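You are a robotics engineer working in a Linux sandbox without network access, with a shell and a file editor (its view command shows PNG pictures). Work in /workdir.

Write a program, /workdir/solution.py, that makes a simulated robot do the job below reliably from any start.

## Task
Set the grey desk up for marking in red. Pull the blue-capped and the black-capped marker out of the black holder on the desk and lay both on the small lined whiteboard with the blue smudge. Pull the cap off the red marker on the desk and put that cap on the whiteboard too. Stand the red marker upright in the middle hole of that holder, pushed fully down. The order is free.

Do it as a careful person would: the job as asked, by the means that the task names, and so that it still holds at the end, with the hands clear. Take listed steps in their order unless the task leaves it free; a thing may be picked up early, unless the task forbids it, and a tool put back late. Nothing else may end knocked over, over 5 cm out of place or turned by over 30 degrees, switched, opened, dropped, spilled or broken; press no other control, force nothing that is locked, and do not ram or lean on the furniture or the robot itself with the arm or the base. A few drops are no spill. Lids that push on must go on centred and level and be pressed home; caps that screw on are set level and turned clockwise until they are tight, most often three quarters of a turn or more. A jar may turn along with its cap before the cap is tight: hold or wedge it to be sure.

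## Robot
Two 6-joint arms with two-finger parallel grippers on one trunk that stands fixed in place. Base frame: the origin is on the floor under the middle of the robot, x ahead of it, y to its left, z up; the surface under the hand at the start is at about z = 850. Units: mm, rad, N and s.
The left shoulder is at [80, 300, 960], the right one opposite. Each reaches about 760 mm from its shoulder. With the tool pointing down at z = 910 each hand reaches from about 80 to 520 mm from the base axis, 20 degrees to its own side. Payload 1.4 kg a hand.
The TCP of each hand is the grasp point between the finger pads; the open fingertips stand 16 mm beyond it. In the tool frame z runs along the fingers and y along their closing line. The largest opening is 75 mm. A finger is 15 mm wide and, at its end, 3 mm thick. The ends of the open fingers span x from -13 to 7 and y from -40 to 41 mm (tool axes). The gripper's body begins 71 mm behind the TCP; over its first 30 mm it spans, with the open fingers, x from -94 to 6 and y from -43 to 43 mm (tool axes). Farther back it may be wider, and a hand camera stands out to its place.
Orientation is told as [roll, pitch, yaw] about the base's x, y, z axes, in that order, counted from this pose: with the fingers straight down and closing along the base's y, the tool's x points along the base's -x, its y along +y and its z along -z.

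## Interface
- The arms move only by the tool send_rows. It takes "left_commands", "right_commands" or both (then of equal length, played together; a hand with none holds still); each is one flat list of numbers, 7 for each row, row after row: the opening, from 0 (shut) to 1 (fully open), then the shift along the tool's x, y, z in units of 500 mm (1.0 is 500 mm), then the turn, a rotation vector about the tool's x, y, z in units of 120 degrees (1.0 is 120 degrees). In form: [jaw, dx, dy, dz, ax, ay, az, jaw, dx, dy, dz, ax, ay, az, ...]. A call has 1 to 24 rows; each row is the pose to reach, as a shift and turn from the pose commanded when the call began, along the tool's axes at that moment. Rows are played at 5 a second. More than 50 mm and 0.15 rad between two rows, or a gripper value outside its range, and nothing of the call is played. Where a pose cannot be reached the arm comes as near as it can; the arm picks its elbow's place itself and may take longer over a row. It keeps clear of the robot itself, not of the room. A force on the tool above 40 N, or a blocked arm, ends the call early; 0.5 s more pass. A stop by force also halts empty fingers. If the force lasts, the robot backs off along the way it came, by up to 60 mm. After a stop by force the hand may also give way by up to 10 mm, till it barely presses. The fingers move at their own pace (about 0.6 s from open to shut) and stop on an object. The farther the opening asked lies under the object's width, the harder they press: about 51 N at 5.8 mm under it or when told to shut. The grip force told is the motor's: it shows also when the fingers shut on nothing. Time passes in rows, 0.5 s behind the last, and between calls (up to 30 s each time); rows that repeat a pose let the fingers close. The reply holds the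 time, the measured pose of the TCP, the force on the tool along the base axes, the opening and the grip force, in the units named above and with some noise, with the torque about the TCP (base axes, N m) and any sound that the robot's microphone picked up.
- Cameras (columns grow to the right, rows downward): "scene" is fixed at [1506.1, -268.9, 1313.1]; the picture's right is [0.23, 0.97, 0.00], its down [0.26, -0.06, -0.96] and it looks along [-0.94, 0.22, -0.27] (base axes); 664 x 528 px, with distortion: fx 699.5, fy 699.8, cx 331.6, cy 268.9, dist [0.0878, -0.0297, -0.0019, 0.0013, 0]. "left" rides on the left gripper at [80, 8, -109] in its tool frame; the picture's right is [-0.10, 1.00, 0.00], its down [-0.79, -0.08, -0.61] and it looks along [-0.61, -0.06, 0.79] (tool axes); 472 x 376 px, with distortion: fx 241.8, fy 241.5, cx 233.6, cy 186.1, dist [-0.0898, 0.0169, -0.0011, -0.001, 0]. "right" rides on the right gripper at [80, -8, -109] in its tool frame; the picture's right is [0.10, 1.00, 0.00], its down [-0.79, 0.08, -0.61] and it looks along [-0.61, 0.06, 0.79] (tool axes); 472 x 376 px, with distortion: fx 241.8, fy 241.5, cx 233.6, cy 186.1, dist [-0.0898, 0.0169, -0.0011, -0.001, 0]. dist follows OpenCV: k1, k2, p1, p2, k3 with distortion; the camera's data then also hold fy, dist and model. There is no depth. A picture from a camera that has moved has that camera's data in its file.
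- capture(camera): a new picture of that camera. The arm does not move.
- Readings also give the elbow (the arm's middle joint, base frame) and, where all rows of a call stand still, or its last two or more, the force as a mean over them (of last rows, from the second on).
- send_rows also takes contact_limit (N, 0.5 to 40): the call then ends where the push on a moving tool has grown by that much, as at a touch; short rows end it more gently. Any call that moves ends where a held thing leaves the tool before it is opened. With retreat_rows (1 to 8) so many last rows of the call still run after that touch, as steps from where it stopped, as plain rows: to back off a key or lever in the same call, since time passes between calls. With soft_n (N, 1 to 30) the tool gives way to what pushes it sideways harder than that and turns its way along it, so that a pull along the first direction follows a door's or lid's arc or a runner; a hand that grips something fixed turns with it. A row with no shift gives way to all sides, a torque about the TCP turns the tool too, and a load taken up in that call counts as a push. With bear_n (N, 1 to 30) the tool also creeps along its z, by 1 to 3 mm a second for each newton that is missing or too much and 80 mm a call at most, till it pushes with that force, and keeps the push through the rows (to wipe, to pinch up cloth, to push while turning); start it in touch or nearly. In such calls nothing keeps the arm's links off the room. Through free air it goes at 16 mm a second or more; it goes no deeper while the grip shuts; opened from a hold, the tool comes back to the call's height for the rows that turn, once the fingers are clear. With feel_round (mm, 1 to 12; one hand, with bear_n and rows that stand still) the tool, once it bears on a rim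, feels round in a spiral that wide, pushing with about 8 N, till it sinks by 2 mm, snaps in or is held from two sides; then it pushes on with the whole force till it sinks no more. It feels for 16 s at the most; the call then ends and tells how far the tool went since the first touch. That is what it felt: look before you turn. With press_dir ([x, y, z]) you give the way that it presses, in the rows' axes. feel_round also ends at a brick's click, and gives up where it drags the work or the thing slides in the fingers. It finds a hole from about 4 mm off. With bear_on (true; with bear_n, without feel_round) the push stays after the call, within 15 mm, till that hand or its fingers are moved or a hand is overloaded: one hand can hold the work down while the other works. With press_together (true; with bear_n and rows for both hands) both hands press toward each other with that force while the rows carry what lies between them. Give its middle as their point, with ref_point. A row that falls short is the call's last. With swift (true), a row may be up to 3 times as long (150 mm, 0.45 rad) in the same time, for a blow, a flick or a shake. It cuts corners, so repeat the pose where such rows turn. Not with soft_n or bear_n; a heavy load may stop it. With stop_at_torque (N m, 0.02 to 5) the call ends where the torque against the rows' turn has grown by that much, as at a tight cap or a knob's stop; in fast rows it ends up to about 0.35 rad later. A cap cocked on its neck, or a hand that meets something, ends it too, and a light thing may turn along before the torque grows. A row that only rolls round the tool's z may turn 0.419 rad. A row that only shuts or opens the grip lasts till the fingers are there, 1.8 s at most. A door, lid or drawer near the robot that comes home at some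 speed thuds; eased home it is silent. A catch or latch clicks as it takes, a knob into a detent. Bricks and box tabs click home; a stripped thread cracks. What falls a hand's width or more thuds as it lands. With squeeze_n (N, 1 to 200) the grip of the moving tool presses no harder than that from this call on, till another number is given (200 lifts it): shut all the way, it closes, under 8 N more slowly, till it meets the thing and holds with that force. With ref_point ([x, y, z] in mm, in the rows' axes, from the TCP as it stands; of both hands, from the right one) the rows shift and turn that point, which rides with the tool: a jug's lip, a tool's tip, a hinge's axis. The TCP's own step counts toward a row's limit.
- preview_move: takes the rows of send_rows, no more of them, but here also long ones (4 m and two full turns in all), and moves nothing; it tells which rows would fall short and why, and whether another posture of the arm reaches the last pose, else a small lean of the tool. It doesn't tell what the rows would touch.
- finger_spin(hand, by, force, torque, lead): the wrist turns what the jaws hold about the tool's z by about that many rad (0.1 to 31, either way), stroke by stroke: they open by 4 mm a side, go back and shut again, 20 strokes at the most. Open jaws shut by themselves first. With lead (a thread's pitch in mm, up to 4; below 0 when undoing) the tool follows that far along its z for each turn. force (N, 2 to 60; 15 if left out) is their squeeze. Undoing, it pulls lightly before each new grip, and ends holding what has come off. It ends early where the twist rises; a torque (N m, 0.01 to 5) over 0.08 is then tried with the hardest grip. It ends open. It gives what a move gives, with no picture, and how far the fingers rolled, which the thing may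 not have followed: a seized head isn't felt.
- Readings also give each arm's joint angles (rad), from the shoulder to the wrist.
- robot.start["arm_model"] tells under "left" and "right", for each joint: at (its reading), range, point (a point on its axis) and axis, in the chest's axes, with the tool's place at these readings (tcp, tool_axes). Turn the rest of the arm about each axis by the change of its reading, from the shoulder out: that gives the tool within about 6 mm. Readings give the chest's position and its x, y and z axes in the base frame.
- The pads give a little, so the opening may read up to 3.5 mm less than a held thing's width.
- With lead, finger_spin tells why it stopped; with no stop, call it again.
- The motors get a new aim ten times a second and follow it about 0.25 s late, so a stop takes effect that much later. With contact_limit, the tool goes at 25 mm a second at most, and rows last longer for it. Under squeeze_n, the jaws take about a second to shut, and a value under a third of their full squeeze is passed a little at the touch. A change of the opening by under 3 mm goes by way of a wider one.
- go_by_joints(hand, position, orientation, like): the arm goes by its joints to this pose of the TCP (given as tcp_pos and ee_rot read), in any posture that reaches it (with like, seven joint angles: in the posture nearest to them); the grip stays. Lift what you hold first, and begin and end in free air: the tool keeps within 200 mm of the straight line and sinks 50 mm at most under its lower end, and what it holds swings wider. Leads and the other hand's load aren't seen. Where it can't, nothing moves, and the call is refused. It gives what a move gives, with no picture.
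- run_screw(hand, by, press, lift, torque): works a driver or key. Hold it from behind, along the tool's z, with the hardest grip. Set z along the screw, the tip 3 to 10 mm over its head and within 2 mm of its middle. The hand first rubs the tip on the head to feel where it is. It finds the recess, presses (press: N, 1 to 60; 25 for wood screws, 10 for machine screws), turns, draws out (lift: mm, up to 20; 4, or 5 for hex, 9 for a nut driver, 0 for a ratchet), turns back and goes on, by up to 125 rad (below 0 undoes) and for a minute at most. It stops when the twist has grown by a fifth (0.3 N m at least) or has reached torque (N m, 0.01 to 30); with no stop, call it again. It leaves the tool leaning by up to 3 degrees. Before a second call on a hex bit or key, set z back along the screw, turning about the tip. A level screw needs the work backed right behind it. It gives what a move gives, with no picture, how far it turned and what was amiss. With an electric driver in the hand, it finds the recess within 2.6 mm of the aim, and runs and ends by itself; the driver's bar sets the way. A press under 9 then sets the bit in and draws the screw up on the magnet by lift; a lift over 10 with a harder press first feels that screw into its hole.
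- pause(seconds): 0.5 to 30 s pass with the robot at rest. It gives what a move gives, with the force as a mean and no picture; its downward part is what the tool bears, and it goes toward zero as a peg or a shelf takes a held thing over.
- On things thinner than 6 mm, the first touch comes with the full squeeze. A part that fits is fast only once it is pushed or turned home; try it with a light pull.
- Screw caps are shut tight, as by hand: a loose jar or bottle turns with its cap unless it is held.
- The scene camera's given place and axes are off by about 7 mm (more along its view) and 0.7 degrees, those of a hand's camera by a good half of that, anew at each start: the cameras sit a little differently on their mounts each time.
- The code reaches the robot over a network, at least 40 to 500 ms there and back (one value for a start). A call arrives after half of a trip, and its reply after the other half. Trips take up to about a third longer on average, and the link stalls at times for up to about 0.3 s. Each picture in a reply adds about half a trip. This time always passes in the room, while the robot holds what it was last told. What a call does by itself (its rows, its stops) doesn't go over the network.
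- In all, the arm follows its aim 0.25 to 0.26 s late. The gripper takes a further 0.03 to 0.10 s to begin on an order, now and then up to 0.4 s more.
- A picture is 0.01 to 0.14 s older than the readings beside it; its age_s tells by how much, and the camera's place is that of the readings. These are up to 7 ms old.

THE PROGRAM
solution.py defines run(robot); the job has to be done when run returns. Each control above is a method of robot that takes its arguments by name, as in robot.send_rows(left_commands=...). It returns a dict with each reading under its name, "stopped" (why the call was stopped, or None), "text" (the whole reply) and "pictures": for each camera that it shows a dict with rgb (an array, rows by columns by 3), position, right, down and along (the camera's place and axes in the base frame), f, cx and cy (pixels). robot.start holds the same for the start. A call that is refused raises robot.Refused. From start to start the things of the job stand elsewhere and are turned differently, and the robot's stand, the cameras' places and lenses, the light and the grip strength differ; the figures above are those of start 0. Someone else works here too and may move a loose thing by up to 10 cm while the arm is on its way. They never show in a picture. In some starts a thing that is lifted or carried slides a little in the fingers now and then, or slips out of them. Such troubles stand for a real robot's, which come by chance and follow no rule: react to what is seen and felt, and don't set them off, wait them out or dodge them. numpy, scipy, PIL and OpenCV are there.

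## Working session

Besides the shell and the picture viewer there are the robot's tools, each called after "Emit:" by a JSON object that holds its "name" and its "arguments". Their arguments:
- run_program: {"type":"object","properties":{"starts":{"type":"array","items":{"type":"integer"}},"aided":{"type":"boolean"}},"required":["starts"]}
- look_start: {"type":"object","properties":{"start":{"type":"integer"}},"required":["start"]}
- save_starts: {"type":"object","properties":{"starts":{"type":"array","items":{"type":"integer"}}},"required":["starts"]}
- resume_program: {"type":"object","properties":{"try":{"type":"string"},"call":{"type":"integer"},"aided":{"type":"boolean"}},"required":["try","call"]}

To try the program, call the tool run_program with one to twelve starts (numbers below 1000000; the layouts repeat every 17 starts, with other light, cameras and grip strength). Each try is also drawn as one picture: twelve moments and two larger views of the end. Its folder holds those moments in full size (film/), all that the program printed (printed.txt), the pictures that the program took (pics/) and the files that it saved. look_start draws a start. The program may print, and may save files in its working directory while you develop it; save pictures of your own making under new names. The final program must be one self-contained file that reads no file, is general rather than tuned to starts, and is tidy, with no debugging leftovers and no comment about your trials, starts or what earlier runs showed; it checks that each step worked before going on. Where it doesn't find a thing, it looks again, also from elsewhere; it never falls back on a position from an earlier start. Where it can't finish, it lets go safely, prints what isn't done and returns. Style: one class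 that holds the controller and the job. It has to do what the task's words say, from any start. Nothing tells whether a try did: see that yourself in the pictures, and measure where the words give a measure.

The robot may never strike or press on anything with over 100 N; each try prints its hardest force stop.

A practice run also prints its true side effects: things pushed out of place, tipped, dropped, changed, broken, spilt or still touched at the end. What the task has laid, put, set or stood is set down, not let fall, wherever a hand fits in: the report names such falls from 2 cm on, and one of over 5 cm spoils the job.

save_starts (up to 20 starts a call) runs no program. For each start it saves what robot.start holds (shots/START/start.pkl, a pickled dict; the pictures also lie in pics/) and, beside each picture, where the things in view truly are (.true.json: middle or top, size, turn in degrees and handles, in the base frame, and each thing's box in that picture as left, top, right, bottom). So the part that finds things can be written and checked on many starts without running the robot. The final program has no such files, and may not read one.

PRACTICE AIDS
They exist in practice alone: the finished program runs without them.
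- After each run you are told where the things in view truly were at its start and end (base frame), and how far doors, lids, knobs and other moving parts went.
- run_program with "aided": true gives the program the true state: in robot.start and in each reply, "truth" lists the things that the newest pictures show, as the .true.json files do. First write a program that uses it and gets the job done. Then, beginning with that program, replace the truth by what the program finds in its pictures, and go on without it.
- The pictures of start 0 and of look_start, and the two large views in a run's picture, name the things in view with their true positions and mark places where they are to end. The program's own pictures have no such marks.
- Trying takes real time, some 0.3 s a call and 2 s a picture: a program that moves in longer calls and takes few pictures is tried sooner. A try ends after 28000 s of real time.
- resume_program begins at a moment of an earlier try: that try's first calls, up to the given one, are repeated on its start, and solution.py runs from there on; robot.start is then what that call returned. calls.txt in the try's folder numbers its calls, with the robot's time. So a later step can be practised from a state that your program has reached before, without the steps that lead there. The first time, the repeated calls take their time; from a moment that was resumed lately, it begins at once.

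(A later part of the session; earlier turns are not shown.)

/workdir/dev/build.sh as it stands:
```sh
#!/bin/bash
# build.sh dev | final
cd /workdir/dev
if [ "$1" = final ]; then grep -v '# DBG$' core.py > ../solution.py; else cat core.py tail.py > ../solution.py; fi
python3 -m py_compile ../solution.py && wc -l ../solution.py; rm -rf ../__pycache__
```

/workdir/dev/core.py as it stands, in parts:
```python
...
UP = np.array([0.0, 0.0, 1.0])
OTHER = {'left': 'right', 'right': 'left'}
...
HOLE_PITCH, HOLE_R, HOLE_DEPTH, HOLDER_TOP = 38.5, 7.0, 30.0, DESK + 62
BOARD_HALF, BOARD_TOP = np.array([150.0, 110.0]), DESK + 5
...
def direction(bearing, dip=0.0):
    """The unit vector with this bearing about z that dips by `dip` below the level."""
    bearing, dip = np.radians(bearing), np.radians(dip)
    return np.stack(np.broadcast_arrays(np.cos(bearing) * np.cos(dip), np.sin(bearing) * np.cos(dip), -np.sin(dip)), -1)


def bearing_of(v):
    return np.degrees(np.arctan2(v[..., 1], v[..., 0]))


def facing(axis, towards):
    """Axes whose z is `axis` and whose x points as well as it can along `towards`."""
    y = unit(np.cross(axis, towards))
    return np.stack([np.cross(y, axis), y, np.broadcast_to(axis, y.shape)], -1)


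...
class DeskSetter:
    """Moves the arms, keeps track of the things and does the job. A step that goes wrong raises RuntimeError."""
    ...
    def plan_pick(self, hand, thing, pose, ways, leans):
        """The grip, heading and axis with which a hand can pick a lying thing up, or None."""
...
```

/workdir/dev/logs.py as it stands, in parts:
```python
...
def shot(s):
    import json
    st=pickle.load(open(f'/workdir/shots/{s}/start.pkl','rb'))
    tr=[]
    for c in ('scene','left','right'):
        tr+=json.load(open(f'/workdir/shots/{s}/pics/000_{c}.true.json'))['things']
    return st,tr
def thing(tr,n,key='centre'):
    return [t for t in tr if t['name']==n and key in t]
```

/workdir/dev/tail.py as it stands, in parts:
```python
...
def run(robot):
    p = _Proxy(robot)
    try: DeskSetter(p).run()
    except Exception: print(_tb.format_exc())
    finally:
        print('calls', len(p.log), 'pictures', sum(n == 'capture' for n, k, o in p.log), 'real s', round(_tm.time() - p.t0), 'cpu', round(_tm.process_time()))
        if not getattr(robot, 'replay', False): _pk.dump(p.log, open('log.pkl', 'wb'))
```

```bash
cd /workdir; sed -n 860,1250p dev/core.py
```

```text
            if best is not None:
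                break
        else:
            raise RuntimeError(f'no hand reaches {thing} in the holder')
        seen, goal = self.close_in(hand, self.model(thing, standing=True), pose, headings[best], grip, stand_offs,
                                   [45, 45, 22, 7, 7, 0], [40, 40, 7, 1.5, 1.5, 1])
        self.steer(hand, goal, within=2)
        self.seize(hand, thing, grip)
        shift = (seen[0] - pose[0]) * [1, 1, 0]
        self.scene_shift, self.holder = self.scene_shift + shift, (self.holder[0] + shift, self.holder[1])
        self.last_seen[thing] = seen[0]
        del self.holes[thing]
        self.steer(hand, stood_off(self.pose(hand), 0, HOLE_DEPTH + 25), step=8)
        self.steer(hand, stood_off(self.pose(hand), 60))
        return hand

    def plan_pick(self, hand, thing, pose, ways, leans):
        """The grip, heading and axis with which a hand can pick a lying thing up, or None."""
        options = list(product(ways, leans, np.arange(-36, 37, 4.0)))
        grips = [grip_at(0 if thing == 'cap' else 5, 10, lean) for _, lean, _ in options]
        axes = [way * pose[1][:, 2] for way, _, _ in options]
        headings = [from_above(axis, roll) for axis, (_, _, roll) in zip(axes, options)]
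        poses = [hand_pose(grip, pose[0], axis, heading) for grip, axis, heading in zip(grips, axes, headings)]
        cost = [roll ** 2 / 15 + abs(lean - leans[0]) / 2 + 10 * (way < 0) for way, lean, roll in options]
        best = self.choose(hand, tuple(map(np.array, zip(*poses))), cost, ((0, 0), (40, 0)), room=18)
        return None if best is None else (grips[best], headings[best], options[best][0])

    def pick(self, hand, thing, pose, plan):
        """Picks a lying thing up from above, with the fingertips down on the surface."""
        grip, heading, way = plan
        self.park(OTHER[hand])
        self.set_gap(hand, 30)
        reverse = np.diag([-1.0, -1, 1])
        wanted = grip if way > 0 else (grip[0], facing(-grip[1][:, 2], UP))
        self.steer_above = None
        seen, goal = self.close_in(hand, self.model(thing), pose, heading, wanted, ((45, 0), (12, 0)),
                                   [30, 30, 20, 8, 8, 15], [40, 40, 8, 2, 2, 30])
        self.steer(hand, stood_off(goal, 7), within=2)
        self.set_gap(hand, 21)
        self.touch_down(hand, 20)
        self.seize(hand, thing, wanted)
        self.last_seen[thing] = seen[0]
        self.steer(hand, stood_off(self.pose(hand), 35))
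        return hand

    def take(self, thing, pose, hands):
        """Picks a lying thing up with the first of these hands that can, either way round."""
        for hand in hands:
            plan = None if self.held[hand] else self.plan_pick(hand, thing, pose, (1, -1), (5, 15, 25, -5))
            if plan:
                return self.pick(hand, thing, pose, plan)
        raise RuntimeError(f'no free hand reaches {thing}')

    def plan_lay(self, hand, spots, cost_of):
        """The best reachable way to lay the held thing at one of the spots: (its pose, the tool's pose) or None."""
        picks, bearings, rolls = np.array(list(product(range(len(spots)), range(0, 360, 10), range(-24, 25, 8)))).T
        origins, axes = spots[picks], direction(bearings)
        tool = hand_pose(self.grip[hand], origins, axes, from_above(axes, rolls))
        now, shoulder = self.pose(hand), self.arms[hand].points[0]
        outward = unit((tool[0] - shoulder) * [1, 1, 0])
        stretch = ((tool[0] - shoulder) * outward).sum(1) - 300 * (tool[1][:, :, 2] * outward).sum(1)
        twist = angle_between(tool[1][:, :, 0], -outward)
        cost = (cost_of(placed(spine(self.held[hand]), origins, facing(axes, UP))) + rolls ** 2 / 20 + twist / 10 +
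                np.maximum(stretch - 415, 0) + np.maximum(twist - 100, 0) + np.maximum(390 - tool[0][:, 0], 0) / 2)
        if now[1][2, 2] < -0.8:
            cost += np.linalg.norm(tool[0] - now[0], axis=1) / 5 + angle_between(tool[1][:, :, 0], now[1][:, 0]) / 5
        order = np.argsort(cost)
        for batch in (order[:150], order[150:6000:20]):
            best = self.choose(hand, (tool[0][batch], tool[1][batch]), cost[batch], ((0, 0), (0, 35)), room=30)
            if best is not None:
                best = batch[best]
                return (origins[best], facing(axes[best], UP)), (tool[0][best], tool[1][best])
        return None

    def plan_on_board(self, hand):
        others = [placed(points, *self.board) for points in self.laid.values()]

        def cost_of(points):
            margin, apart = board_margin(self.board, points), np.full(len(points), np.inf)
            for other in others:
                apart = np.minimum(apart, np.linalg.norm(points[:, :, None] - other, axis=-1).min((1, 2)))
            cost = (2 * np.maximum(50 - margin, 0) + 2 * np.maximum(48 - apart, 0) +
                    np.linalg.norm(points.mean(1) - self.board[0], axis=1) / 10)
            return np.where((margin > 18) & (apart > 28), cost, np.inf)

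        grid = np.array(list(product(np.arange(-105, 106, 15.0), np.arange(-75, 76, 15.0), [CAP_R])))
        return self.plan_lay(hand, placed(grid, *self.board), cost_of)

    def plan_on_desk(self, hand):
        """A place between the arms, with the tail where the right hand wants it."""
        def cost_of(points):
            middle, axis = points.mean(1), points[:, -1] - points[:, 0]
            wanted = np.array([420, 30 if hand == 'right' and self.held[hand] != 'red' else -40, DESK])
            return np.linalg.norm(middle - wanted, axis=1) / 3 + angle_between(axis, direction(45)) / 2

        grid = np.array(list(product(np.arange(400, 481, 20.0), np.arange(-260, 141, 20.0), [DESK + CAP_R])))
        return self.plan_lay(hand, grid, cost_of)

    def lay(self, hand, on_board):
        """Lays the held thing down flat, on the whiteboard if asked and within reach; tells whether it lies there."""
        thing = self.held[hand]
        self.park(OTHER[hand])
        for _ in range(4):
            if on_board:
                self.find_board()
            self.check_grip(hand)
            plan = self.plan_on_board(hand) if on_board else None
            pose, goal = plan or self.plan_on_desk(hand) or (None, None)
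            if goal is None:
                raise RuntimeError(f'there is no room to lay {thing} down')
            origin, axes = self.pose(hand)
            if np.linalg.norm(origin - goal[0]) < 55 and np.linalg.norm(rotvec_of(axes.T @ goal[1])) < 0.25:
                break
            self.travel(hand, stood_off(goal, 0, 35))
        self.steer(hand, stood_off(goal, 0, 14))
        if not self.touch_down(hand, 44):
            raise RuntimeError(f'{thing} did not touch down')
        self.set_gap(hand, 24)
        self.last_seen[thing] = pose[0]
        if plan:
            self.laid[thing] = (placed(spine(thing), *pose) - self.board[0]) @ self.board[1]
        self.steer(hand, stood_off(self.pose(hand), 35))
        return bool(plan)

    # ------------------------------------------------------------ the steps of the job

    def hand_with(self, thing):
        return next((hand for hand in OTHER if self.held[hand] == thing), None)

    def put_on_board(self, thing):
        for _ in range(3):
            hand = self.hand_with(thing)
            if hand is None:
                self.find_holder()
                if thing != 'cap' and thing not in self.holes:
                    self.find_standing(thing)
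                if thing in self.holes:
                    hand = self.pull(thing, [hand for hand in OTHER if not self.held[hand]])
                else:
                    self.find_board()
                    pose, on_board = self.find_lying(thing)
                    if on_board:
                        self.laid[thing] = (placed(spine(thing), *pose) - self.board[0]) @ self.board[1]
                        return
                    hand = self.take(thing, pose, ('left', 'right'))
            if self.lay(hand, on_board=True):
                return
        raise RuntimeError(f'no hand brings {thing} to the whiteboard')

    def red_grip_is_good(self):
        origin, axis = self.grip['right'][0], self.grip['right'][1][:, 2]
        along = MIDDLE - origin[0] / axis[0]
        return axis[0] < 0 and 60 < along < 94 and 0 < np.degrees(np.arcsin(-axis[2])) < 35

    def hold_red(self):
        """Gets the red marker into the right hand with its tail on the camera's side, laying it down anew if need be."""
        for _ in range(4):
            hand = self.hand_with('red')
            if hand:
                self.check_grip(hand)
                if hand == 'right' and self.red_grip_is_good():
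                    return
                self.lay(hand, on_board=False)
            self.find_holder()
            pose = self.find_lying('red')[0]
            plan = self.plan_pick('right', 'red', pose, [1], (12, 20, 6))
            if plan:
                self.pick('right', 'red', pose, plan)
            else:
                self.take('red', pose, ('right', 'left'))
        raise RuntimeError('the red marker does not sit well in the right hand')

    def uncap(self):
        """The right hand holds the red marker upright and the left one pulls the cap off it."""
        self.hold_red()
        self.park('left')
        self.set_gap('left', 36)
        spots = np.array(list(product((450.0, 410, 370), (0, -60, 60), (DESK + 190, DESK + 240))))
        poses = hand_pose(self.grip['right'], spots, UP, np.tile(direction(70), (len(spots), 1)))
        best = self.choose('right', poses, np.abs(spots - spots[0]).sum(1) / 4, ((0, 0), (0, -80)), room=50) or 0
        self.travel('right', (poses[0][best], poses[1][best]))
        self.check_grip('right')
        origin, axes = self.pose('right')
        pose = origin + axes @ self.grip['right'][0], axes @ self.grip['right'][1]
        _, goal = self.close_in('left', self.model('red'), pose, direction(-65), grip_at(53, 6, 5),
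                                ((100, -35), (45, 0), (0, 0)), [30, 30, 25, 9, 9, 0], [15, 15, 15, 4, 4, 1])
        self.steer('left', goal, within=2)
        self.seize('left', 'cap', grip_at(2, 6, 5))
        try:
            self.pull_apart(pose[1][:, 2])
        except RuntimeError:
            self.sort_out_red()
            raise
        self.capped = False
        self.steer('left', stood_off(self.pose('left'), 70))

    def pull_apart(self, axis):
        """Pulls the hands apart along the marker, harder and harder, until the cap comes off."""
        def apart():
            return (self.pose('left')[0] - self.pose('right')[0]) @ axis

        aims = {hand: self.arms[hand].aim for hand in OTHER}
        per_newton = {'left': self.pushing('left', axis), 'right': self.pushing('right', -axis)}
        before = apart()
        for force in np.arange(4, 27, 2):
            self.play({hand: np.linspace(self.arms[hand].aim, aims[hand] + force * per_newton[hand], 4)[1:]
                       for hand in OTHER})
            DEBUG.say('pull', force, apart() - before)  # DBG
            if apart() > before + 45 or ('pop' in self.reading['text'] and apart() > before + 20):
                return
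        self.play({hand: np.linspace(self.arms[hand].aim, aims[hand], 13)[1:] for hand in OTHER})
        raise RuntimeError('the cap does not come off')

    def sort_out_red(self):
        """After a pull that went wrong, looks whether the cap is off and which hand has what."""
        if self.held['left'] and self.held['right']:
            self.set_gap('left', 36)
            return
        hand = 'left' if self.held['left'] else 'right'
        if self.held[hand]:
            view = in_frame(self.look(hand), *self.pose(hand))
            whole = grip_at(53, 6, 5) if hand == 'left' else self.grip[hand]
            rest = (self.grip[hand], ['cap']) if hand == 'left' else (whole, ['plug', 'barrel', 'neck'])
            marks = [search(marker_score(view, 'red', parts), grip, [25, 1, 12, 0, 25, 1.5])[1]
                     for grip, parts in ((whole, ['barrel', 'cap']), rest)]
            self.capped = marks[0] > 0.7 or (hand == 'right' and marks[0] > marks[1])
            if self.capped:
                self.held[hand], self.grip[hand] = 'red', whole
                self.last_seen.pop('cap', None)

    def sight_red(self, expected, spread, standing=False):
        """The red marker's tail and axis about the middle hole, from the left hand's and the scene's camera."""
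        views, model = [], self.model('red', standing)
        for camera in ('scene', 'left'):
            view = self.look(camera)
            holder = see_holder(view, self.holder, (30, 30), 10)
            if holder:
                views.append(in_frame(view, *holder))
            elif camera == 'left':
                raise RuntimeError('the left hand does not see the holder')
        origin, axes = self.holder
        prior = (expected - origin) @ axes + MIDDLE * UP, np.eye(3)
        scores = [marker_score(view, *model) for view in views]
        pose, mark = search(lambda *poses: np.mean([score(*poses) for score in scores], 0), prior,
                            [spread, spread, spread, 9, 9, 0], 40000)
        fit = fit_edges(views, marker_outline(*model), [pose] * len(views), prior, [30, 30, 30, 6, 6, 1])
        axis = fit.pose[1][:, 2]
        DEBUG.say('sight', len(views), mark, fit.match, 'tail', axes @ (fit.pose[0] - MIDDLE * axis), 'axis', axes @ axis, 'c66', axes @ (fit.pose[0] - 5 * axis))  # DBG
        if mark < 0.6 or fit.match < 0.3:
            raise RuntimeError('the red marker does not show at the holder')
        return axes @ (fit.pose[0] - MIDDLE * axis), axes @ axis

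    def watch_holder(self, attempt):
        """Sets the left hand's camera beside the holder, looking across the right hand's line."""
        self.set_gap('left', FULL_GAP)
        swings = np.roll([-15, -30, 0, 15], -attempt)
        if not self.aim_camera('left', self.holder[0], 280 + 20 * (attempt % 3), (34, 28, 40), swings, aim=19):
            if not self.aim_camera('left', self.holder[0], 380, (30, 24, 36), swings, aim=19):
                raise RuntimeError('the left hand cannot see the holder')

    def stand_red(self, attempt):
        """Brings the red marker's tail over the middle hole by sight, lowers it in and pushes it down."""
        self.hold_red()
        self.find_holder()
        swings = np.arange(-50, 51, 10.0)
        poses = hand_pose(self.grip['right'], self.holder[0] + MIDDLE * UP, UP,
                          direction(self.bearing('right', self.holder[0]) + swings))
        self.park('left')
        best = self.choose('right', poses, np.abs(swings) / 2, ((0, 40), (0, 12)), room=10)
        if best is None:
            raise RuntimeError('the right hand cannot reach the holder')
        self.travel('right', (poses[0][best] + 40 * UP, poses[1][best]))
        self.watch_holder(attempt)
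        tail = self.grip['right'][0] - MIDDLE * self.grip['right'][1][:, 2]

        def tail_at(pose):
            return pose[0] + pose[1] @ tail

        def line_up(expected, spread):
            """The tool's pose that has the marker upright with its tail in the hole's mouth."""
            offset, axis = self.sight_red(self.holder[0] + expected, spread)
            pose = self.pose('right')
            axes = turn(np.cross(axis, UP) * (angle_between(axis, UP) > 1.2)) @ pose[1]
            return tail_at(pose) - offset - axes @ tail, axes

        def off(seat):
            return tail_at(self.pose('right')) - tail_at(seat)

        seat = line_up(tail_at(self.pose('right')) - self.holder[0], 30)
        for _ in range(5):
            self.steer('right', stood_off(seat, 0, 17), step=8)
            seat = line_up(off(seat), 15)
            for height in (11, 7, 4, 3.3, 2.6, 2):
                self.steer('right', stood_off(seat, 0, height), step=3)
                if height <= 4 and np.linalg.norm(off(seat)[:2]) < 0.9:
                    break
            self.steer('right', stood_off(seat, 0, -7), step=2.5, loaded=True)
            DEBUG.say('entered', off(seat))  # DBG
            if off(seat)[2] < -3.5:
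                break
        else:
            raise RuntimeError('the red marker does not go into the hole')
        self.steer('right', stood_off(seat, 0, 10 - HOLE_DEPTH), step=4, loaded=True)
        self.touch_down('right', 20)
        arm, rest = self.arms['right'], self.joints('right')
        self.play({'right': np.linspace(arm.aim, rest + arm.bias + DEAD_BAND * arm.drag + self.pushing('right', -5 * UP), 4)})
        self.play({'right': np.linspace(arm.aim, rest + arm.bias, 4)})
        offset, _ = self.sight_red(self.holder[0] + off(seat), 10, standing=True)
        if offset[2] > 6 - HOLE_DEPTH:
            raise RuntimeError('the red marker does not go fully down')
        self.set_gap('right', 34)
        self.holes['red'] = 0.0
        self.steer('right', stood_off(self.pose('right'), 60, 5))

    def red_stands(self):
        offset, axis = self.sight_red(self.holder[0] - HOLE_DEPTH * UP, 12, standing=True)
        return offset[2] < 3 - HOLE_DEPTH and np.linalg.norm(offset[:2]) < 8 and angle_between(axis, UP) < 10

    def check_board(self):
        """Looks at the whiteboard and forgets each thing that does not lie on it."""
        self.find_board()
        unseen = set(self.laid)
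        for _, (_, view) in zip(range(2), self.survey(self.board[0])):
            board = see_board(view, self.board, (50, 50), 12)
            for thing in sorted(unseen) if board else []:
                fit = self.see_lying(view, thing, board[0], (150, 150))
                if fit and board_margin(board, placed(spine(thing), *fit.seen[0])) > 3:
                    unseen.remove(thing)
            if not unseen:
                break
        for thing in unseen:
            del self.laid[thing]

    def undone(self):
        steps = [(f'lay {thing} on the whiteboard', thing not in self.laid) for thing in ('blue', 'black')]
        steps += [('pull the cap off red', self.capped), ('lay the cap on the whiteboard', 'cap' not in self.laid),
                  ('stand red in the middle hole', 'red' not in self.holes)]
        return [name for name, open_ in steps if open_]

    def back_off(self):
        """Takes the hands away from whatever they were near: up with a load, back without."""
        for hand in OTHER:
            if hand not in self.parked:
                try:
                    if self.held[hand]:
                        self.steer(hand, stood_off(self.pose(hand), 0, 40), step=8)
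                    else:
                        self.steer(hand, stood_off(self.pose(hand), 50, 10))
                except (RuntimeError, self.robot.Refused) as trouble:
                    print(f'Backing off: {trouble}.')

    def attempt(self, step, *args):
        try:
            DEBUG.say('=====', step.__name__, *args)  # DBG
            step(*args)
        except (RuntimeError, self.robot.Refused) as trouble:
            print(f'Trying again: {trouble}.')
            self.back_off()

    def run(self):
        for hand in OTHER:
            self.calibrate(hand)
        self.attempt(self.find_holder)
        for thing in ('blue', 'black'):
            self.attempt(self.find_standing, thing)
        for attempt in range(8):
            for thing in ('blue', 'black'):
                for _ in range(3):
                    if thing not in self.laid and not self.held['left']:
                        self.attempt(self.put_on_board, thing)
            if self.capped:
                self.attempt(self.uncap)
            if not self.capped and 'cap' not in self.laid:
                self.attempt(self.put_on_board, 'cap')
            if not self.capped and 'red' not in self.holes:
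                self.attempt(self.stand_red, attempt)
                if 'red' in self.holes:
                    DEBUG.say('stands', self.red_stands())  # DBG
            if not self.undone():
                self.attempt(self.check_board)
            if not self.undone():
                break
        for hand in OTHER:
            self.attempt(self.park, hand)
        print('Not done: ' + '; '.join(self.undone()) + '.' if self.undone() else 'The desk is set up.')


def run(robot):
    DeskSetter(robot).run()
```

View /workdir/start0/pics/000_scene.png

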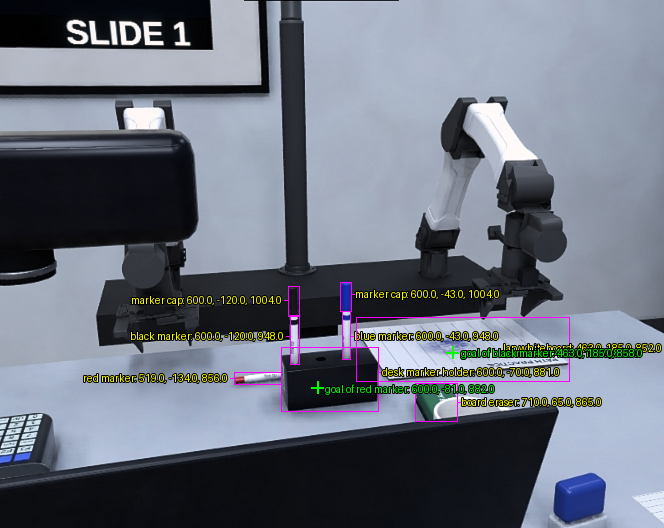

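```bash
cd /workdir/dev; python3 - <<'E'
s=open('core.py').read()
s=s.replace("        reverse = np.diag([-1.0, -1, 1])\n","").replace("        self.steer_above = None\n","")
open('core.py','w').write(s)
E
cat logs.py; cat draw.py | head -60; ./build.sh dev
```

```text
import pickle, numpy as np
def pics(run):
    L=pickle.load(open(f'/workdir/runs/{run}/log.pkl','rb')); last=L[0][2]; out={}
    for i,(n,k,o) in enumerate(L):
        if 'left_tcp_pos' in o: last=o
        for c,p in (o.get('pictures') or {}).items():
            out[(i,c)]=dict(pic=p,reading=last,truth=o.get('truth'),cam=c)
    return out
def shot(s):
    import json
    st=pickle.load(open(f'/workdir/shots/{s}/start.pkl','rb'))
    tr=[]
    for c in ('scene','left','right'):
        tr+=json.load(open(f'/workdir/shots/{s}/pics/000_{c}.true.json'))['things']
    return st,tr
def thing(tr,n,key='centre'):
    return [t for t in tr if t['name']==n and key in t]
from v1 import *
def overlay(view,edges,origin,axes,S=3,seen=None,box=None,gamma=0.7):
    im=(255*(view.rgb/255.)**gamma).astype(np.uint8)
    im=cv2.resize(im,None,fx=S,fy=S,interpolation=cv2.INTER_CUBIC)
    uv=pixels(view,origin+np.array([e[0] for e in edges])@axes.T)
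    for u in uv: cv2.circle(im,tuple(np.int32(np.round((u+.5)*S-.5))),1,(0,255,0),-1)
    if seen is not None:
        for u,w in zip(seen[1],seen[3]):
            if w>.2: cv2.circle(im,tuple(np.int32(np.round((u+.5)*S-.5))),0,(255,255,0),-1)
    if box:
        c=(np.median(uv,0)*S).astype(int); c=np.clip(c,[box[0]//2,box[1]//2],[im.shape[1]-box[0]//2,im.shape[0]-box[1]//2])
        im=im[c[1]-box[1]//2:c[1]+box[1]//2,c[0]-box[0]//2:c[0]+box[0]//2]
    return np.ascontiguousarray(im)
def sheet(ims,cols,out='/tmp/a.png'):
    h=max(i.shape[0] for i in ims); w=max(i.shape[1] for i in ims)
    M=np.zeros(((len(ims)+cols-1)//cols*h,cols*w,3),np.uint8)
    for k,i in enumerate(ims): M[k//cols*h:k//cols*h+i.shape[0],k%cols*w:k%cols*w+i.shape[1]]=i
    cv2.imwrite(out,M[...,::-1])
def label(im,t): cv2.putText(im,t,(3,14),0,0.45,(255,0,255),1); return im
def rpy(r): return Rotation.from_euler('xyz',r).as_matrix()@TOOL_DOWN
np.set_printoptions(precision=2,suppress=True,linewidth=170)
def calibrate(st,h):
    v=in_frame(make_view(st['pictures'][h]),np.array(st[h+'_tcp_pos']),rpy(st[h+'_ee_rot']))
    E=finger_outline(75); I=(np.zeros(3),np.eye(3))
    f=fit_edges([v],lambda e:E,I,I,[4,3,4,.3,.3,.3],reaches=(16,12,8,5,3,2,1.5))
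    w=in_frame(v,f.origin,f.axes); return w.eye,w.axes
def handview(p,mount,tool=False):
    h=p['cam']; r=p['reading']; v=make_view(p['pic']); v.eye,v.axes=mount; v.pivot=np.zeros(3)
    hide_gripper(v,r[h+'_finger_gap'])
    if tool: return v
    R=rpy(r[h+'_ee_rot']); return in_frame(v,-np.array(r[h+'_tcp_pos'])@R,R.T)
1287 ../solution.py
```

Emit:
{"name": "run_program", "arguments": {"starts": [4], "aided": true}}

```text
start 4: the program ran to its end; ended at 114 s after 85 calls; force stops 0; side effects: none; picture: runs/010_start4/film.png
truly, at the start (base frame, mm): blue marker middle [600.0, -43.0, 948.0], turned -90.0 degrees; lap whiteboard middle [466.0, 182.0, 852.0], turned 0.0 degrees; black marker middle [600.0, -120.0, 948.0], turned -50.0 degrees; red marker middle [519.0, -134.0, 856.0], turned 0.0 degrees; lap whiteboard top [466.0, 182.0, 855.0], turned 0.0 degrees; desk marker holder second hole top [600.0, -81.0, 882.0], turned -90.0 degrees; marker cap middle [519.0, -78.0, 857.0], turned 0.0 degrees; marker cap middle [600.0, -120.0, 1004.0], turned -50.0 degrees; desk marker holder middle [600.0, -70.0, 881.0], turned -90.0 degrees; marker cap middle [600.0, -43.0, 1004.0], turned -90.0 degrees; board eraser middle [710.0, 65.0, 865.0], turned -6.0 degrees; board cleaner spray middle [720.0, 505.0, 962.0], turned 60.0 degrees; pendant reset key middle [752.0, -534.0, 897.0], slid to -0.0 (shut 0.0, open 2.0)
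truly, at the end (base frame, mm): blue marker middle [430.0, 207.0, 861.0], turned -79.0 degrees; lap whiteboard middle [466.0, 182.0, 852.0], turned 0.0 degrees; black marker middle [447.0, 31.0, 856.0], turned -80.0 degrees; red marker middle [519.0, -134.0, 856.0], turned 0.0 degrees; lap whiteboard top [466.0, 182.0, 855.0], turned 0.0 degrees; desk marker holder second hole top [600.0, -81.0, 882.0], turned -90.0 degrees; marker cap middle [486.0, 218.0, 862.0], turned -79.0 degrees; marker cap middle [519.0, -78.0, 857.0], turned 0.0 degrees; marker cap middle [502.0, 39.0, 857.0], turned -80.0 degrees; desk marker holder middle [600.0, -70.0, 881.0], turned -90.0 degrees; board eraser middle [710.0, 65.0, 865.0], turned -6.0 degrees; pendant reset key middle [752.0, -534.0, 897.0], slid to -0.0 (shut 0.0, open 2.0); teach pendant middle [799.0, -513.0, 881.0], turned -89.0 degrees
truly, parts that move: pendant reset key slides from 0 (shut) to 2 (open) mm: -0 at the start, -0 to -0 on the way, -0 at the end; laptop space bar slides from 0 (shut) to 2 (open) mm: -0 at the start, -0 to -0 on the way, -0 at the end; board cleaner spray trigger turns from 0 (shut) to 20 (open) degrees: -0 at the start, -0 to -0 on the way, -0 at the end
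re.
[63] ===== uncap
[64] holder 1.00 [0.88] [ 598.58 -163.43  907.03] 0.63
[65] travel right [ 453.28 -156.71 1031.63] err [ 0.22 -0.59 -0.03] route 0 156.75 137.31
[66] lying red 0.97 0.77 [ 524.16 -134.35  852.18] [-0.06  1.    0.  ]
Trying again: no free hand reaches red.
Backing off: the right hand cannot reach there.
[66] ===== uncap
[67] holder 1.00 [0.88] [ 598.71 -163.46  907.08] 0.61
[68] travel right [ 453.53 -158.15 1031.63] err [ 0.07 -0.25  0.27] route 0 159.54 141.39
[69] lying red 0.98 0.81 [ 525.28 -136.07  851.81] [-0.06  1.    0.  ]
Trying again: no free hand reaches red.
Backing off: the right hand cannot reach there.
[69] ===== uncap
[70] holder 1.00 [0.88] [ 598.61 -163.44  907.03] 0.64
[71] travel right [ 454.56 -159.59 1031.63] err [ 0.84  0.89 -1.03] route 0 159.66 140.76
[72] lying red 0.97 0.81 [ 525.07 -137.32  851.88] [-0.06  1.    0.  ]
Trying again: no free hand reaches red.
Backing off: the right hand cannot reach there.
[72] ===== uncap
[73] holder 1.00 [0.88] [ 598.55 -163.43  907.01] 0.62
[74] travel right [ 454.3  -160.68 1031.63] err [0.7  0.18 0.07] route 0 158.58 139.33
[75] lying red 0.98 0.79 [ 525.55 -136.94  851.95] [-0.05  1.    0.  ]
Trying again: no free hand reaches red.
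Backing off: the right hand cannot reach there.
[75] ===== uncap
[76] holder 1.00 [0.88] [ 598.74 -163.45  907.09] 0.63
[77] travel right [ 454.79 -160.33 1031.63] err [-1.39 -0.37  0.27] route 0 159.66 140.73
[78] lying red 0.98 0.81 [ 525.93 -137.03  851.61] [-0.06  1.    0.  ]
Trying again: no free hand reaches red.
Backing off: the right hand cannot reach there.
[78] ===== uncap
[79] holder 1.00 [0.88] [ 598.62 -163.44  907.05] 0.63
[80] travel right [ 455.16 -160.39 1031.63] err [3.04 1.99 0.37] route 0 159.66 140.44
[81] lying red 0.98 0.81 [ 525.94 -136.99  851.29] [-0.06  1.    0.  ]
Trying again: no free hand reaches red.
Backing off: the right hand cannot reach there.
[81] ===== uncap
[82] holder 1.00 [0.88] [ 598.7  -163.44  907.08] 0.66
[83] travel right [ 455.17 -160.36 1031.63] err [-4.87 -1.64 -2.23] route 0 159.66 138.96
[84] lying red 0.98 0.79 [ 525.89 -136.96  851.87] [-0.06  1.    0.  ]
Trying again: no free hand reaches red.
Backing off: the right hand cannot reach there.
[84] ===== park left
[84] ===== park right
[85] travel right [ 440. -300.  980.] err [ 0.3 -1.8  4. ] route 6 97.49 125.69
Not done: pull the cap off red; lay the cap on the whiteboard; stand red in the middle hole.
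calls 86 pictures 41 real s 247 cpu 27
```

```bash
cd /workdir/runs/010_start4; ls; head -150 printed.txt
```

```text
calls.txt
film
film.png
pics
printed.txt
solution.py
        T blue marker [600.0, -43.0, 948.0] yaw -90.0 tilt 0
        T lap whiteboard [466.0, 182.0, 852.0] yaw 0.0 tilt 0
        T black marker [600.0, -120.0, 948.0] yaw -50.0 tilt 0
        T red marker [519.0, -134.0, 856.0] yaw 0.0 tilt 89
        T desk marker holder [600.0, -70.0, 881.0] yaw -90.0 tilt 0
[0] mount left [  80.61    9.97 -111.66] 0.90
[0] mount right [  82.23   -1.35 -110.03] 0.93
[0] ===== find_holder
[1] holder 1.00 [0.61 0.49] [590.68 -69.22 907.4 ] 0.52
[1] ===== find_standing blue
[2] holder 1.00 [0.61] [590.6  -69.2  907.35] 0.55
[2] standing blue [0. 0. 1.]
[2] ===== find_standing black
[3] holder 1.00 [0.61] [590.65 -69.21 907.37] 0.55
[3] standing black [0.64 0.46 0.71]
[3] ===== put_on_board blue
[4] holder 1.00 [0.61] [590.64 -69.21 907.38] 0.53
[5] travel right [ 440. -300.  980.] err [-1.   1.3  1.3] route 29 12.26 140.08
[7] travel left [ 501.52   24.62 1042.15] err [ 0.08 -0.22 -1.65] route 61 13.10 79.61
[8] close_in blue 0.99 0.79 [600.48 -42.07 960.09] [ 0.01 -0.01  1.  ] skew [-0.06  0.99 -0.11]
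[9] steer left [558.61 -15.78 980.81] err [-1.01  1.28  0.99] 0.00
[10] close_in blue 1.00 0.68 [598.3  -46.25 956.99] [0.01 0.   1.  ] skew [-0.76 -0.49  1.87]
[11] steer left [594.21 -43.59 972.46] err [ 0.69 -0.71 -1.56] 0.00
[12] close_in blue 0.97 0.56 [598.52 -46.5  957.43] [0.   0.01 1.  ] skew [-0.69 -0.3   1.92]
[13] steer left [594.36 -43.79 972.87] err [ 0.24 -0.51 -0.07] 0.01
        T blue marker [599.0, -43.0, 1000.0] yaw -90.0 tilt 0
[15] steer left [ 594.5  -44.4 1027.7] err [-0.1  0.7 -2.3] 0.00
        T blue marker [547.0, -14.0, 1007.0] yaw -91.0 tilt 0
[16] steer left [ 542.73  -13.59 1030.21] err [-0.33 -0.51  0.99] 0.00
[17] board 0.96 0.91 [466.32 179.82 853.58] 0.21
[18] grip blue 0.76 0.55 [13.02  0.32  4.2 ] [-1.    0.   -0.06] was [14.94  0.    6.31] [-1.   -0.   -0.09]
        T blue marker [431.0, 225.0, 896.0] yaw -99.0 tilt 88
[19] travel left [449.14 222.07 899.88] err [ 0.46 -0.27  2.32] route 66 28.31 37.57
[20] board 0.96 0.85 [466.18 179.79 853.54] 0.24
[21] grip blue 0.90 0.62 [12.59 -0.17  7.57] [-0.99  0.01 -0.11] was [13.02  0.    4.2 ] [-1.    0.   -0.06]
        T blue marker [432.0, 210.0, 894.0] yaw -81.0 tilt 91
[22] travel left [449.04 212.92 902.55] err [ 1.36  1.48 -4.25] route 0 29.37 179.76
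[23] board 0.95 0.84 [465.62 180.02 853.31] 0.23
[24] grip blue 0.91 0.62 [12.56 -0.45  7.33] [-0.99  0.   -0.11] was [12.59 -0.    7.57] [-0.99  0.   -0.11]
        T blue marker [428.0, 209.0, 877.0] yaw -81.0 tilt 92
[25] steer left [448.36 213.43 881.31] err [-1.16 -0.13  0.09] 0.00
        T blue marker [429.0, 209.0, 875.0] yaw -81.0 tilt 92
[26] steer left [447.2 213.3 877.4] err [0.  0.3 1.3] 0.02
        T blue marker [428.0, 209.0, 872.0] yaw -81.0 tilt 92
[27] steer left [447.2 213.3 873.4] err [-0.1 -0.2  2.1] 0.00
        T blue marker [429.0, 209.0, 868.0] yaw -81.0 tilt 92
[28] steer left [447.2 213.3 869.4] err [1.1 0.2 2.3] 0.00
[29] steer left [447.2 213.3 865.4] err [ 1.4 -0.2  6. ] 0.00
        T blue marker [430.0, 207.0, 861.0] yaw -79.0 tilt 89
[31] steer left [451.39 215.65 907.47] err [-0.79 -0.65  3.23] 0.00
[31] ===== put_on_board black
[32] holder 1.00 [0.76] [598.82 -84.98 907.38] 0.55
[34] travel left [ 510.48   10.1  1042.15] err [ 0.22  2.2  -0.65] route 51 35.47 73.16
[35] close_in black 0.99 0.80 [ 605.14 -117.37  958.28] [ 0.01 -0.01  1.  ] skew [-0.8  -0.25 -0.77]
[36] steer left [563.68 -90.05 977.66] err [-0.28 -2.05  3.64] 0.01
[37] close_in black 1.00 0.66 [ 598.04 -124.06  957.98] [0.   0.01 1.  ] skew [-0.83 -0.63  2.43]
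[38] steer left [ 593.89 -121.28  973.41] err [ 0.31  0.28 -0.31] 0.00
[39] close_in black 0.97 0.64 [ 598.91 -124.96  959.29] [-0.01  0.02  1.  ] skew [-0.57 -0.23  2.49]
[40] steer left [ 594.58 -122.03  974.64] err [0.52 0.03 0.16] 0.01
        T black marker [600.0, -121.0, 994.0] yaw -49.0 tilt 1
[42] steer left [ 594.8 -122.5 1029. ] err [ 0.2  0.  -7.9] 0.00
        T black marker [547.0, -92.0, 1001.0] yaw -50.0 tilt 1
[43] steer left [ 543.11  -92.76 1025.89] err [-0.71 -0.34  1.81] 0.00
[44] board 0.73 0.47 [462.94 150.73 852.62] 1.12
[45] grip black 0.79 0.22 [24.61  0.16  6.53] [-0.97  0.   -0.25] was [14.94  0.    6.31] [-1.   -0.   -0.09]
        T black marker [429.0, 121.0, 901.0] yaw -72.0 tilt 91
[46] travel left [447.8  126.08 901.43] err [1.   0.92 2.97] route 66 29.21 36.72
[47] board 0.84 0.59 [427.6  128.69 835.64] 2.33
[48] grip black 0.79 0.44 [19.11  0.2   6.02] [-0.99  0.01 -0.17] was [14.94  0.    6.31] [-1.   -0.   -0.09]
        T black marker [397.0, 101.0, 897.0] yaw -83.0 tilt 96
[49] travel left [417.48 104.32 899.21] err [-2.08  1.28 -0.91] route 2 27.24 199.30
[50] board 0.93 0.84 [467.04 101.49 853.72] 0.21
[51] grip black 0.78 0.45 [18.21  0.17  6.58] [-0.99  0.01 -0.17] was [19.11  0.    6.02] [-0.99  0.   -0.17]
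        T black marker [436.0, 72.0, 901.0] yaw -79.0 tilt 95
[52] travel left [454.82  78.53 899.89] err [ 1.28 -0.93  1.61] route 17 26.30 175.72
[53] board 0.96 0.73 [466.66 101.71 853.49] 0.17
[54] grip black 0.79 0.40 [23.97  0.12  6.27] [-0.97  0.01 -0.24] was [18.21  0.    6.58] [-0.99  0.   -0.17]
        T black marker [441.0, 74.0, 874.0] yaw -84.0 tilt 99
[55] steer left [460.1   79.92 875.93] err [ 0.5  -0.72 -2.93] 0.00
[56] steer left [460.6  79.2 869. ] err [0.2 0.4 3. ] 0.02
[57] steer left [460.6  79.2 865. ] err [-0.3 -0.5  7.1] 0.00
        T black marker [447.0, 31.0, 856.0] yaw -80.0 tilt 89
[59] steer left [464.58  91.93 905.62] err [-1.08  1.07  0.88] 0.00
[59] ===== uncap
[60] holder 1.00 [0.88] [ 598.7  -163.44  907.08] 0.64
[61] travel left [440. 300. 980.] err [ 1.3 -2.9  4. ] route 0 31.05 189.13
[62] travel right [ 456.79 -183.02 1031.63] err [ 1.51 -0.78 -2.83] route 0 98.31 126.36
[63] lying red 0.97 0.79 [ 523.82 -132.66  850.9 ] [-0.06  1.    0.01]
Trying again: no free hand reaches red.
Backing off: the right hand cannot reach there.
[63] ===== uncap
[64] holder 1.00 [0.88] [ 598.58 -163.43  907.03] 0.63
[65] travel right [ 453.28 -156.71 1031.63] err [ 0.22 -0.59 -0.03] route 0 156.75 137.31
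[66] lying red 0.97 0.77 [ 524.16 -134.35  852.18] [-0.06  1.    0.  ]
Trying again: no free hand reaches red.
Backing off: the right hand cannot reach there.
[66] ===== uncap
[67] holder 1.00 [0.88] [ 598.71 -163.46  907.08] 0.61
[68] travel right [ 453.53 -158.15 1031.63] err [ 0.07 -0.25  0.27] route 0 159.54 141.39
[69] lying red 0.98 0.81 [ 525.28 -136.07  851.81] [-0.06  1.    0.  ]
Trying again: no free hand reaches red.
Backing off: the right hand cannot reach there.
[69] ===== uncap
[70] holder 1.00 [0.88] [ 598.61 -163.44  907.03] 0.64
[71] travel right [ 454.56 -159.59 1031.63] err [ 0.84  0.89 -1.03] route 0 159.66 140.76
[72] lying red 0.97 0.81 [ 525.07 -137.32  851.88] [-0.06  1.    0.  ]
Trying again: no free hand reaches red.
Backing off: the right hand cannot reach there.
[72] ===== uncap
[73] holder 1.00 [0.88] [ 598.55 -163.43  907.01] 0.62
[74] travel right [ 454.3  -160.68 1031.63] err [0.7  0.18 0.07] route 0 158.58 139.33
[75] lying red 0.98 0.79 [ 525.55 -136.94  851.95] [-0.05  1.    0.  ]
Trying again: no free hand reaches red.
Backing off: the right hand cannot reach there.
[75] ===== uncap
[76] holder 1.00 [0.88] [ 598.74 -163.45  907.09] 0.63
[77] travel right [ 454.79 -160.33 1031.63] err [-1.39 -0.37  0.27] route 0 159.66 140.73
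[78] lying red 0.98 0.81 [ 525.93 -137.03  851.61] [-0.06  1.    0.  ]
Trying again: no free hand reaches red.
Backing off: the right hand cannot reach there.
[78] ===== uncap
[79] holder 1.00 [0.88] [ 598.62 -163.44  907.05] 0.63
[80] travel right [ 455.16 -160.39 1031.63] err [3.04 1.99 0.37] route 0 159.66 140.44
[81] lying red 0.98 0.81 [ 525.94 -136.99  851.29] [-0.06  1.    0.  ]
Trying again: no free hand reaches red.
Backing off: the right hand cannot reach there.
[81] ===== uncap
[82] holder 1.00 [0.88] [ 598.7  -163.44  907.08] 0.66
[83] travel right [ 455.17 -160.36 1031.63] err [-4.87 -1.64 -2.23] route 0 159.66 138.96
[84] lying red 0.98 0.79 [ 525.89 -136.96  851.87] [-0.06  1.    0.  ]
Trying again: no free hand reaches red.
Backing off: the right hand cannot reach there.
[84] ===== park left
[84] ===== park right
[85] travel right [ 440. -300.  980.] err [ 0.3 -1.8  4. ] route 6 97.49 125.69
Not done: pull the cap off red; lay the cap on the whiteboard; stand red in the middle hole.
calls 86 pictures 41 real s 247 cpu 27
```

View /workdir/runs/010_start4/film.png

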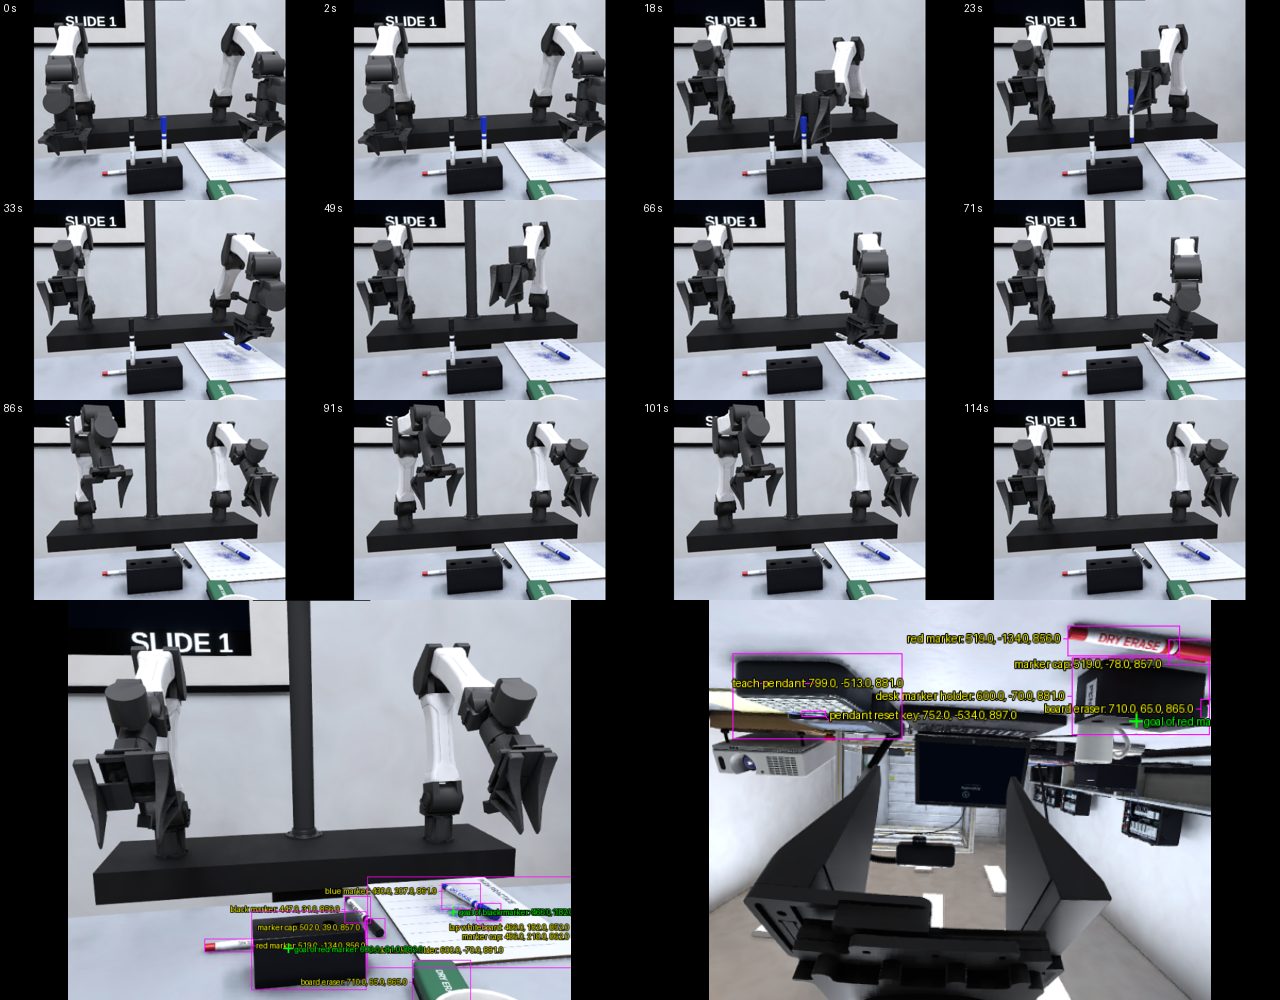

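```bash
cd /workdir/dev; sed -i "s/if not getattr(robot, 'replay', False): _pk/if getattr(robot, 'replay', False) is not True: _pk/" tail.py
cat > off.py <<'E'
import sys, pickle, json, numpy as np, importlib.util, cv2
src=open('/workdir/dev/core.py').read()+open('/workdir/dev/tail.py').read()
exec(compile(src,'/workdir/solution.py','exec'))
from logs import *
class Fake:
    Refused=type('Refused',(Exception,),{}); replay=True
    def __init__(s,st): s.start=st
def setup(s):
    st,tr=shot(s); D=DeskSetter(Fake(st))
    h=np.array(thing(tr,'desk marker holder')[0]['centre'])
    D.holder=(np.array([h[0],h[1]-11.5,HOLDER_TOP]),np.eye(3))
    b=thing(tr,'lap whiteboard')[0]; D.board=(np.r_[b['centre'][:2],BOARD_TOP],facing(UP,direction(b['yaw'])))
    for hd in OTHER: D.mount[hd]=(np.array([80,8*(1 if hd=='left' else -1),-109.]),np.eye(3))
    return D,tr
def sheet(ims,cols,out='/tmp/a.png'):
    h=max(i.shape[0] for i in ims); w=max(i.shape[1] for i in ims)
    M=np.zeros(((len(ims)+cols-1)//cols*h,cols*w,3),np.uint8)
    for k,i in enumerate(ims): M[k//cols*h:k//cols*h+i.shape[0],k%cols*w:k%cols*w+i.shape[1]]=i
    cv2.imwrite(out,M[...,::-1])
def label(im,t): cv2.putText(im,t,(3,14),0,0.45,(255,0,255),1); return im
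E
cat > p1.py <<'E'
from off import *
for s in range(17):
    D,tr=setup(s)
    r=np.array([D.holder[0][0]-81,D.holder[0][1]+11.5-64,856.])
    pose=(r,facing(direction(90),UP))
    D.gap['right']=75
    a=D.plan_pick('right','red',pose,[1],(12,20,6))
    D.gap['right']=30
    b=D.plan_pick('right','red',pose,[1],(12,20,6))
    print(s,D.holder[0],D.board[0],bearing_of(D.board[1][:,0]).round(), a and (a[0][1][:,2],a[1]), b and (b[0][1][:,2],b[1]))
E
python3 p1.py
```

```text
0 [600.  -81.5 912. ] [463. 185. 855.] -92.0 (array([-0.98, -0.  , -0.21]), array([ 0.21, -0.  , -0.98])) (array([-0.99, -0.  , -0.1 ]), array([ 0.14, -0.  , -0.99]))
1 [ 600.  -131.5  912. ] [468.  86. 855.] 2.0 (array([-0.98, -0.  , -0.21]), array([ 0.21, -0.  , -0.98])) (array([-0.99, -0.  , -0.1 ]), array([ 0.14, -0.  , -0.99]))
2 [550.  -81.5 912. ] [442. 252. 855.] 2.0 (array([-0.98, -0.  , -0.21]), array([ 0.21, -0.  , -0.98])) (array([-0.99, -0.  , -0.1 ]), array([ 0.14, -0.  , -0.99]))
3 [550.  -81.5 912. ] [431. 202. 855.] -73.0 (array([-0.98, -0.  , -0.21]), array([ 0.21, -0.  , -0.98])) (array([-0.99, -0.  , -0.1 ]), array([ 0.14, -0.  , -0.99]))
4 [600.  -81.5 912. ] [466. 182. 855.] 0.0 (array([-0.98, -0.  , -0.21]), array([ 0.21, -0.  , -0.98])) (array([-0.99, -0.  , -0.1 ]), array([ 0.14, -0.  , -0.99]))
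5 [550.  -81.5 912. ] [471. 255. 855.] 176.0 (array([-0.98, -0.  , -0.21]), array([ 0.21, -0.  , -0.98])) (array([-0.99, -0.  , -0.1 ]), array([ 0.14, -0.  , -0.99]))
6 [550.  -81.5 912. ] [465. 188. 855.] -93.0 (array([-0.98, -0.  , -0.21]), array([ 0.21, -0.  , -0.98])) (array([-0.99, -0.  , -0.1 ]), array([ 0.14, -0.  , -0.99]))
7 [550.  -81.5 912. ] [438. 208. 855.] -104.0 (array([-0.98, -0.  , -0.21]), array([ 0.21, -0.  , -0.98])) (array([-0.99, -0.  , -0.1 ]), array([ 0.14, -0.  , -0.99]))
8 [ 600.  -131.5  912. ] [471. 176. 855.] 104.0 (array([-0.98, -0.  , -0.21]), array([ 0.21, -0.  , -0.98])) (array([-0.99, -0.  , -0.1 ]), array([ 0.14, -0.  , -0.99]))
9 [550.  -81.5 912. ] [458. 159. 855.] -90.0 (array([-0.98, -0.  , -0.21]), array([ 0.21, -0.  , -0.98])) (array([-0.99, -0.  , -0.1 ]), array([ 0.14, -0.  , -0.99]))
10 [ 600.  -131.5  912. ] [472. 159. 855.] 108.0 (array([-0.98, -0.  , -0.21]), array([ 0.21, -0.  , -0.98])) (array([-0.99, -0.  , -0.1 ]), array([ 0.14, -0.  , -0.99]))
11 [600.  -81.5 912. ] [470. 229. 855.] 94.0 (array([-0.98, -0.  , -0.21]), array([ 0.21, -0.  , -0.98])) (array([-0.99, -0.  , -0.1 ]), array([ 0.14, -0.  , -0.99]))
12 [600.  -81.5 912. ] [467. 208. 855.] -71.0 (array([-0.98, -0.  , -0.21]), array([ 0.21, -0.  , -0.98])) (array([-0.99, -0.  , -0.1 ]), array([ 0.14, -0.  , -0.99]))
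13 [550.  -31.5 912. ] [456. 301. 855.] -172.0 (array([-0.98, -0.  , -0.21]), array([ 0.21, -0.  , -0.98])) (array([-0.99, -0.  , -0.1 ]), array([ 0.14, -0.  , -0.99]))
14 [650.  -81.5 912. ] [543. 171. 855.] -87.0 None (array([-0.99, -0.  , -0.1 ]), array([ 0.28, -0.  , -0.96]))
15 [550.  -81.5 912. ] [397. 108. 855.] 90.0 (array([-0.98, -0.  , -0.21]), array([ 0.21, -0.  , -0.98])) (array([-0.99, -0.  , -0.1 ]), array([ 0.14, -0.  , -0.99]))
16 [600.  -31.5 912. ] [478. 258. 855.] -103.0 (array([-0.99, -0.  , -0.1 ]), array([ 0.21, -0.  , -0.98])) (array([-0.99, -0.  , -0.1 ]), array([ 0.21, -0.  , -0.98]))
```

```bash
cd /workdir/runs/010_start4; ls pics | grep png | tr '\n' ' '; cat calls.txt | head -30
```

```text
000_left.png 000_right.png 000_scene.png 001_scene.png 002_scene.png 003_scene.png 004_scene.png 009_left.png 011_left.png 013_left.png 020_scene.png 021_left.png 024_scene.png 025_left.png 027_scene.png 028_left.png 037_scene.png 041_left.png 043_left.png 045_left.png 051_scene.png 052_left.png 055_scene.png 056_left.png 058_scene.png 059_left.png 061_scene.png 062_left.png 069_scene.png 073_right.png 074_scene.png 076_right.png 077_scene.png 079_right.png 080_scene.png 082_right.png 083_scene.png 085_right.png 086_scene.png 088_right.png 089_scene.png 091_right.png 092_scene.png 094_right.png 1 0.2 s capture
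2 1.5 s capture
3 2.1 s capture
4 2.7 s capture
5 6.1 s send_rows
6 7.5 s send_rows
7 12.1 s send_rows
8 12.3 s capture
9 14.6 s send_rows
10 14.8 s capture
11 16.5 s send_rows
12 16.7 s capture
13 17.8 s send_rows
14 19.3 s send_rows
15 21.5 s send_rows
16 23.0 s send_rows
17 23.1 s capture
18 24.8 s capture
19 29.6 s send_rows
20 29.8 s capture
21 30.3 s capture
22 32.6 s send_rows
23 32.7 s capture
24 33.2 s capture
25 34.7 s send_rows
26 35.8 s send_rows
27 36.9 s send_rows
28 38.1 s send_rows
29 39.4 s send_rows
30 41.1 s send_rows
```

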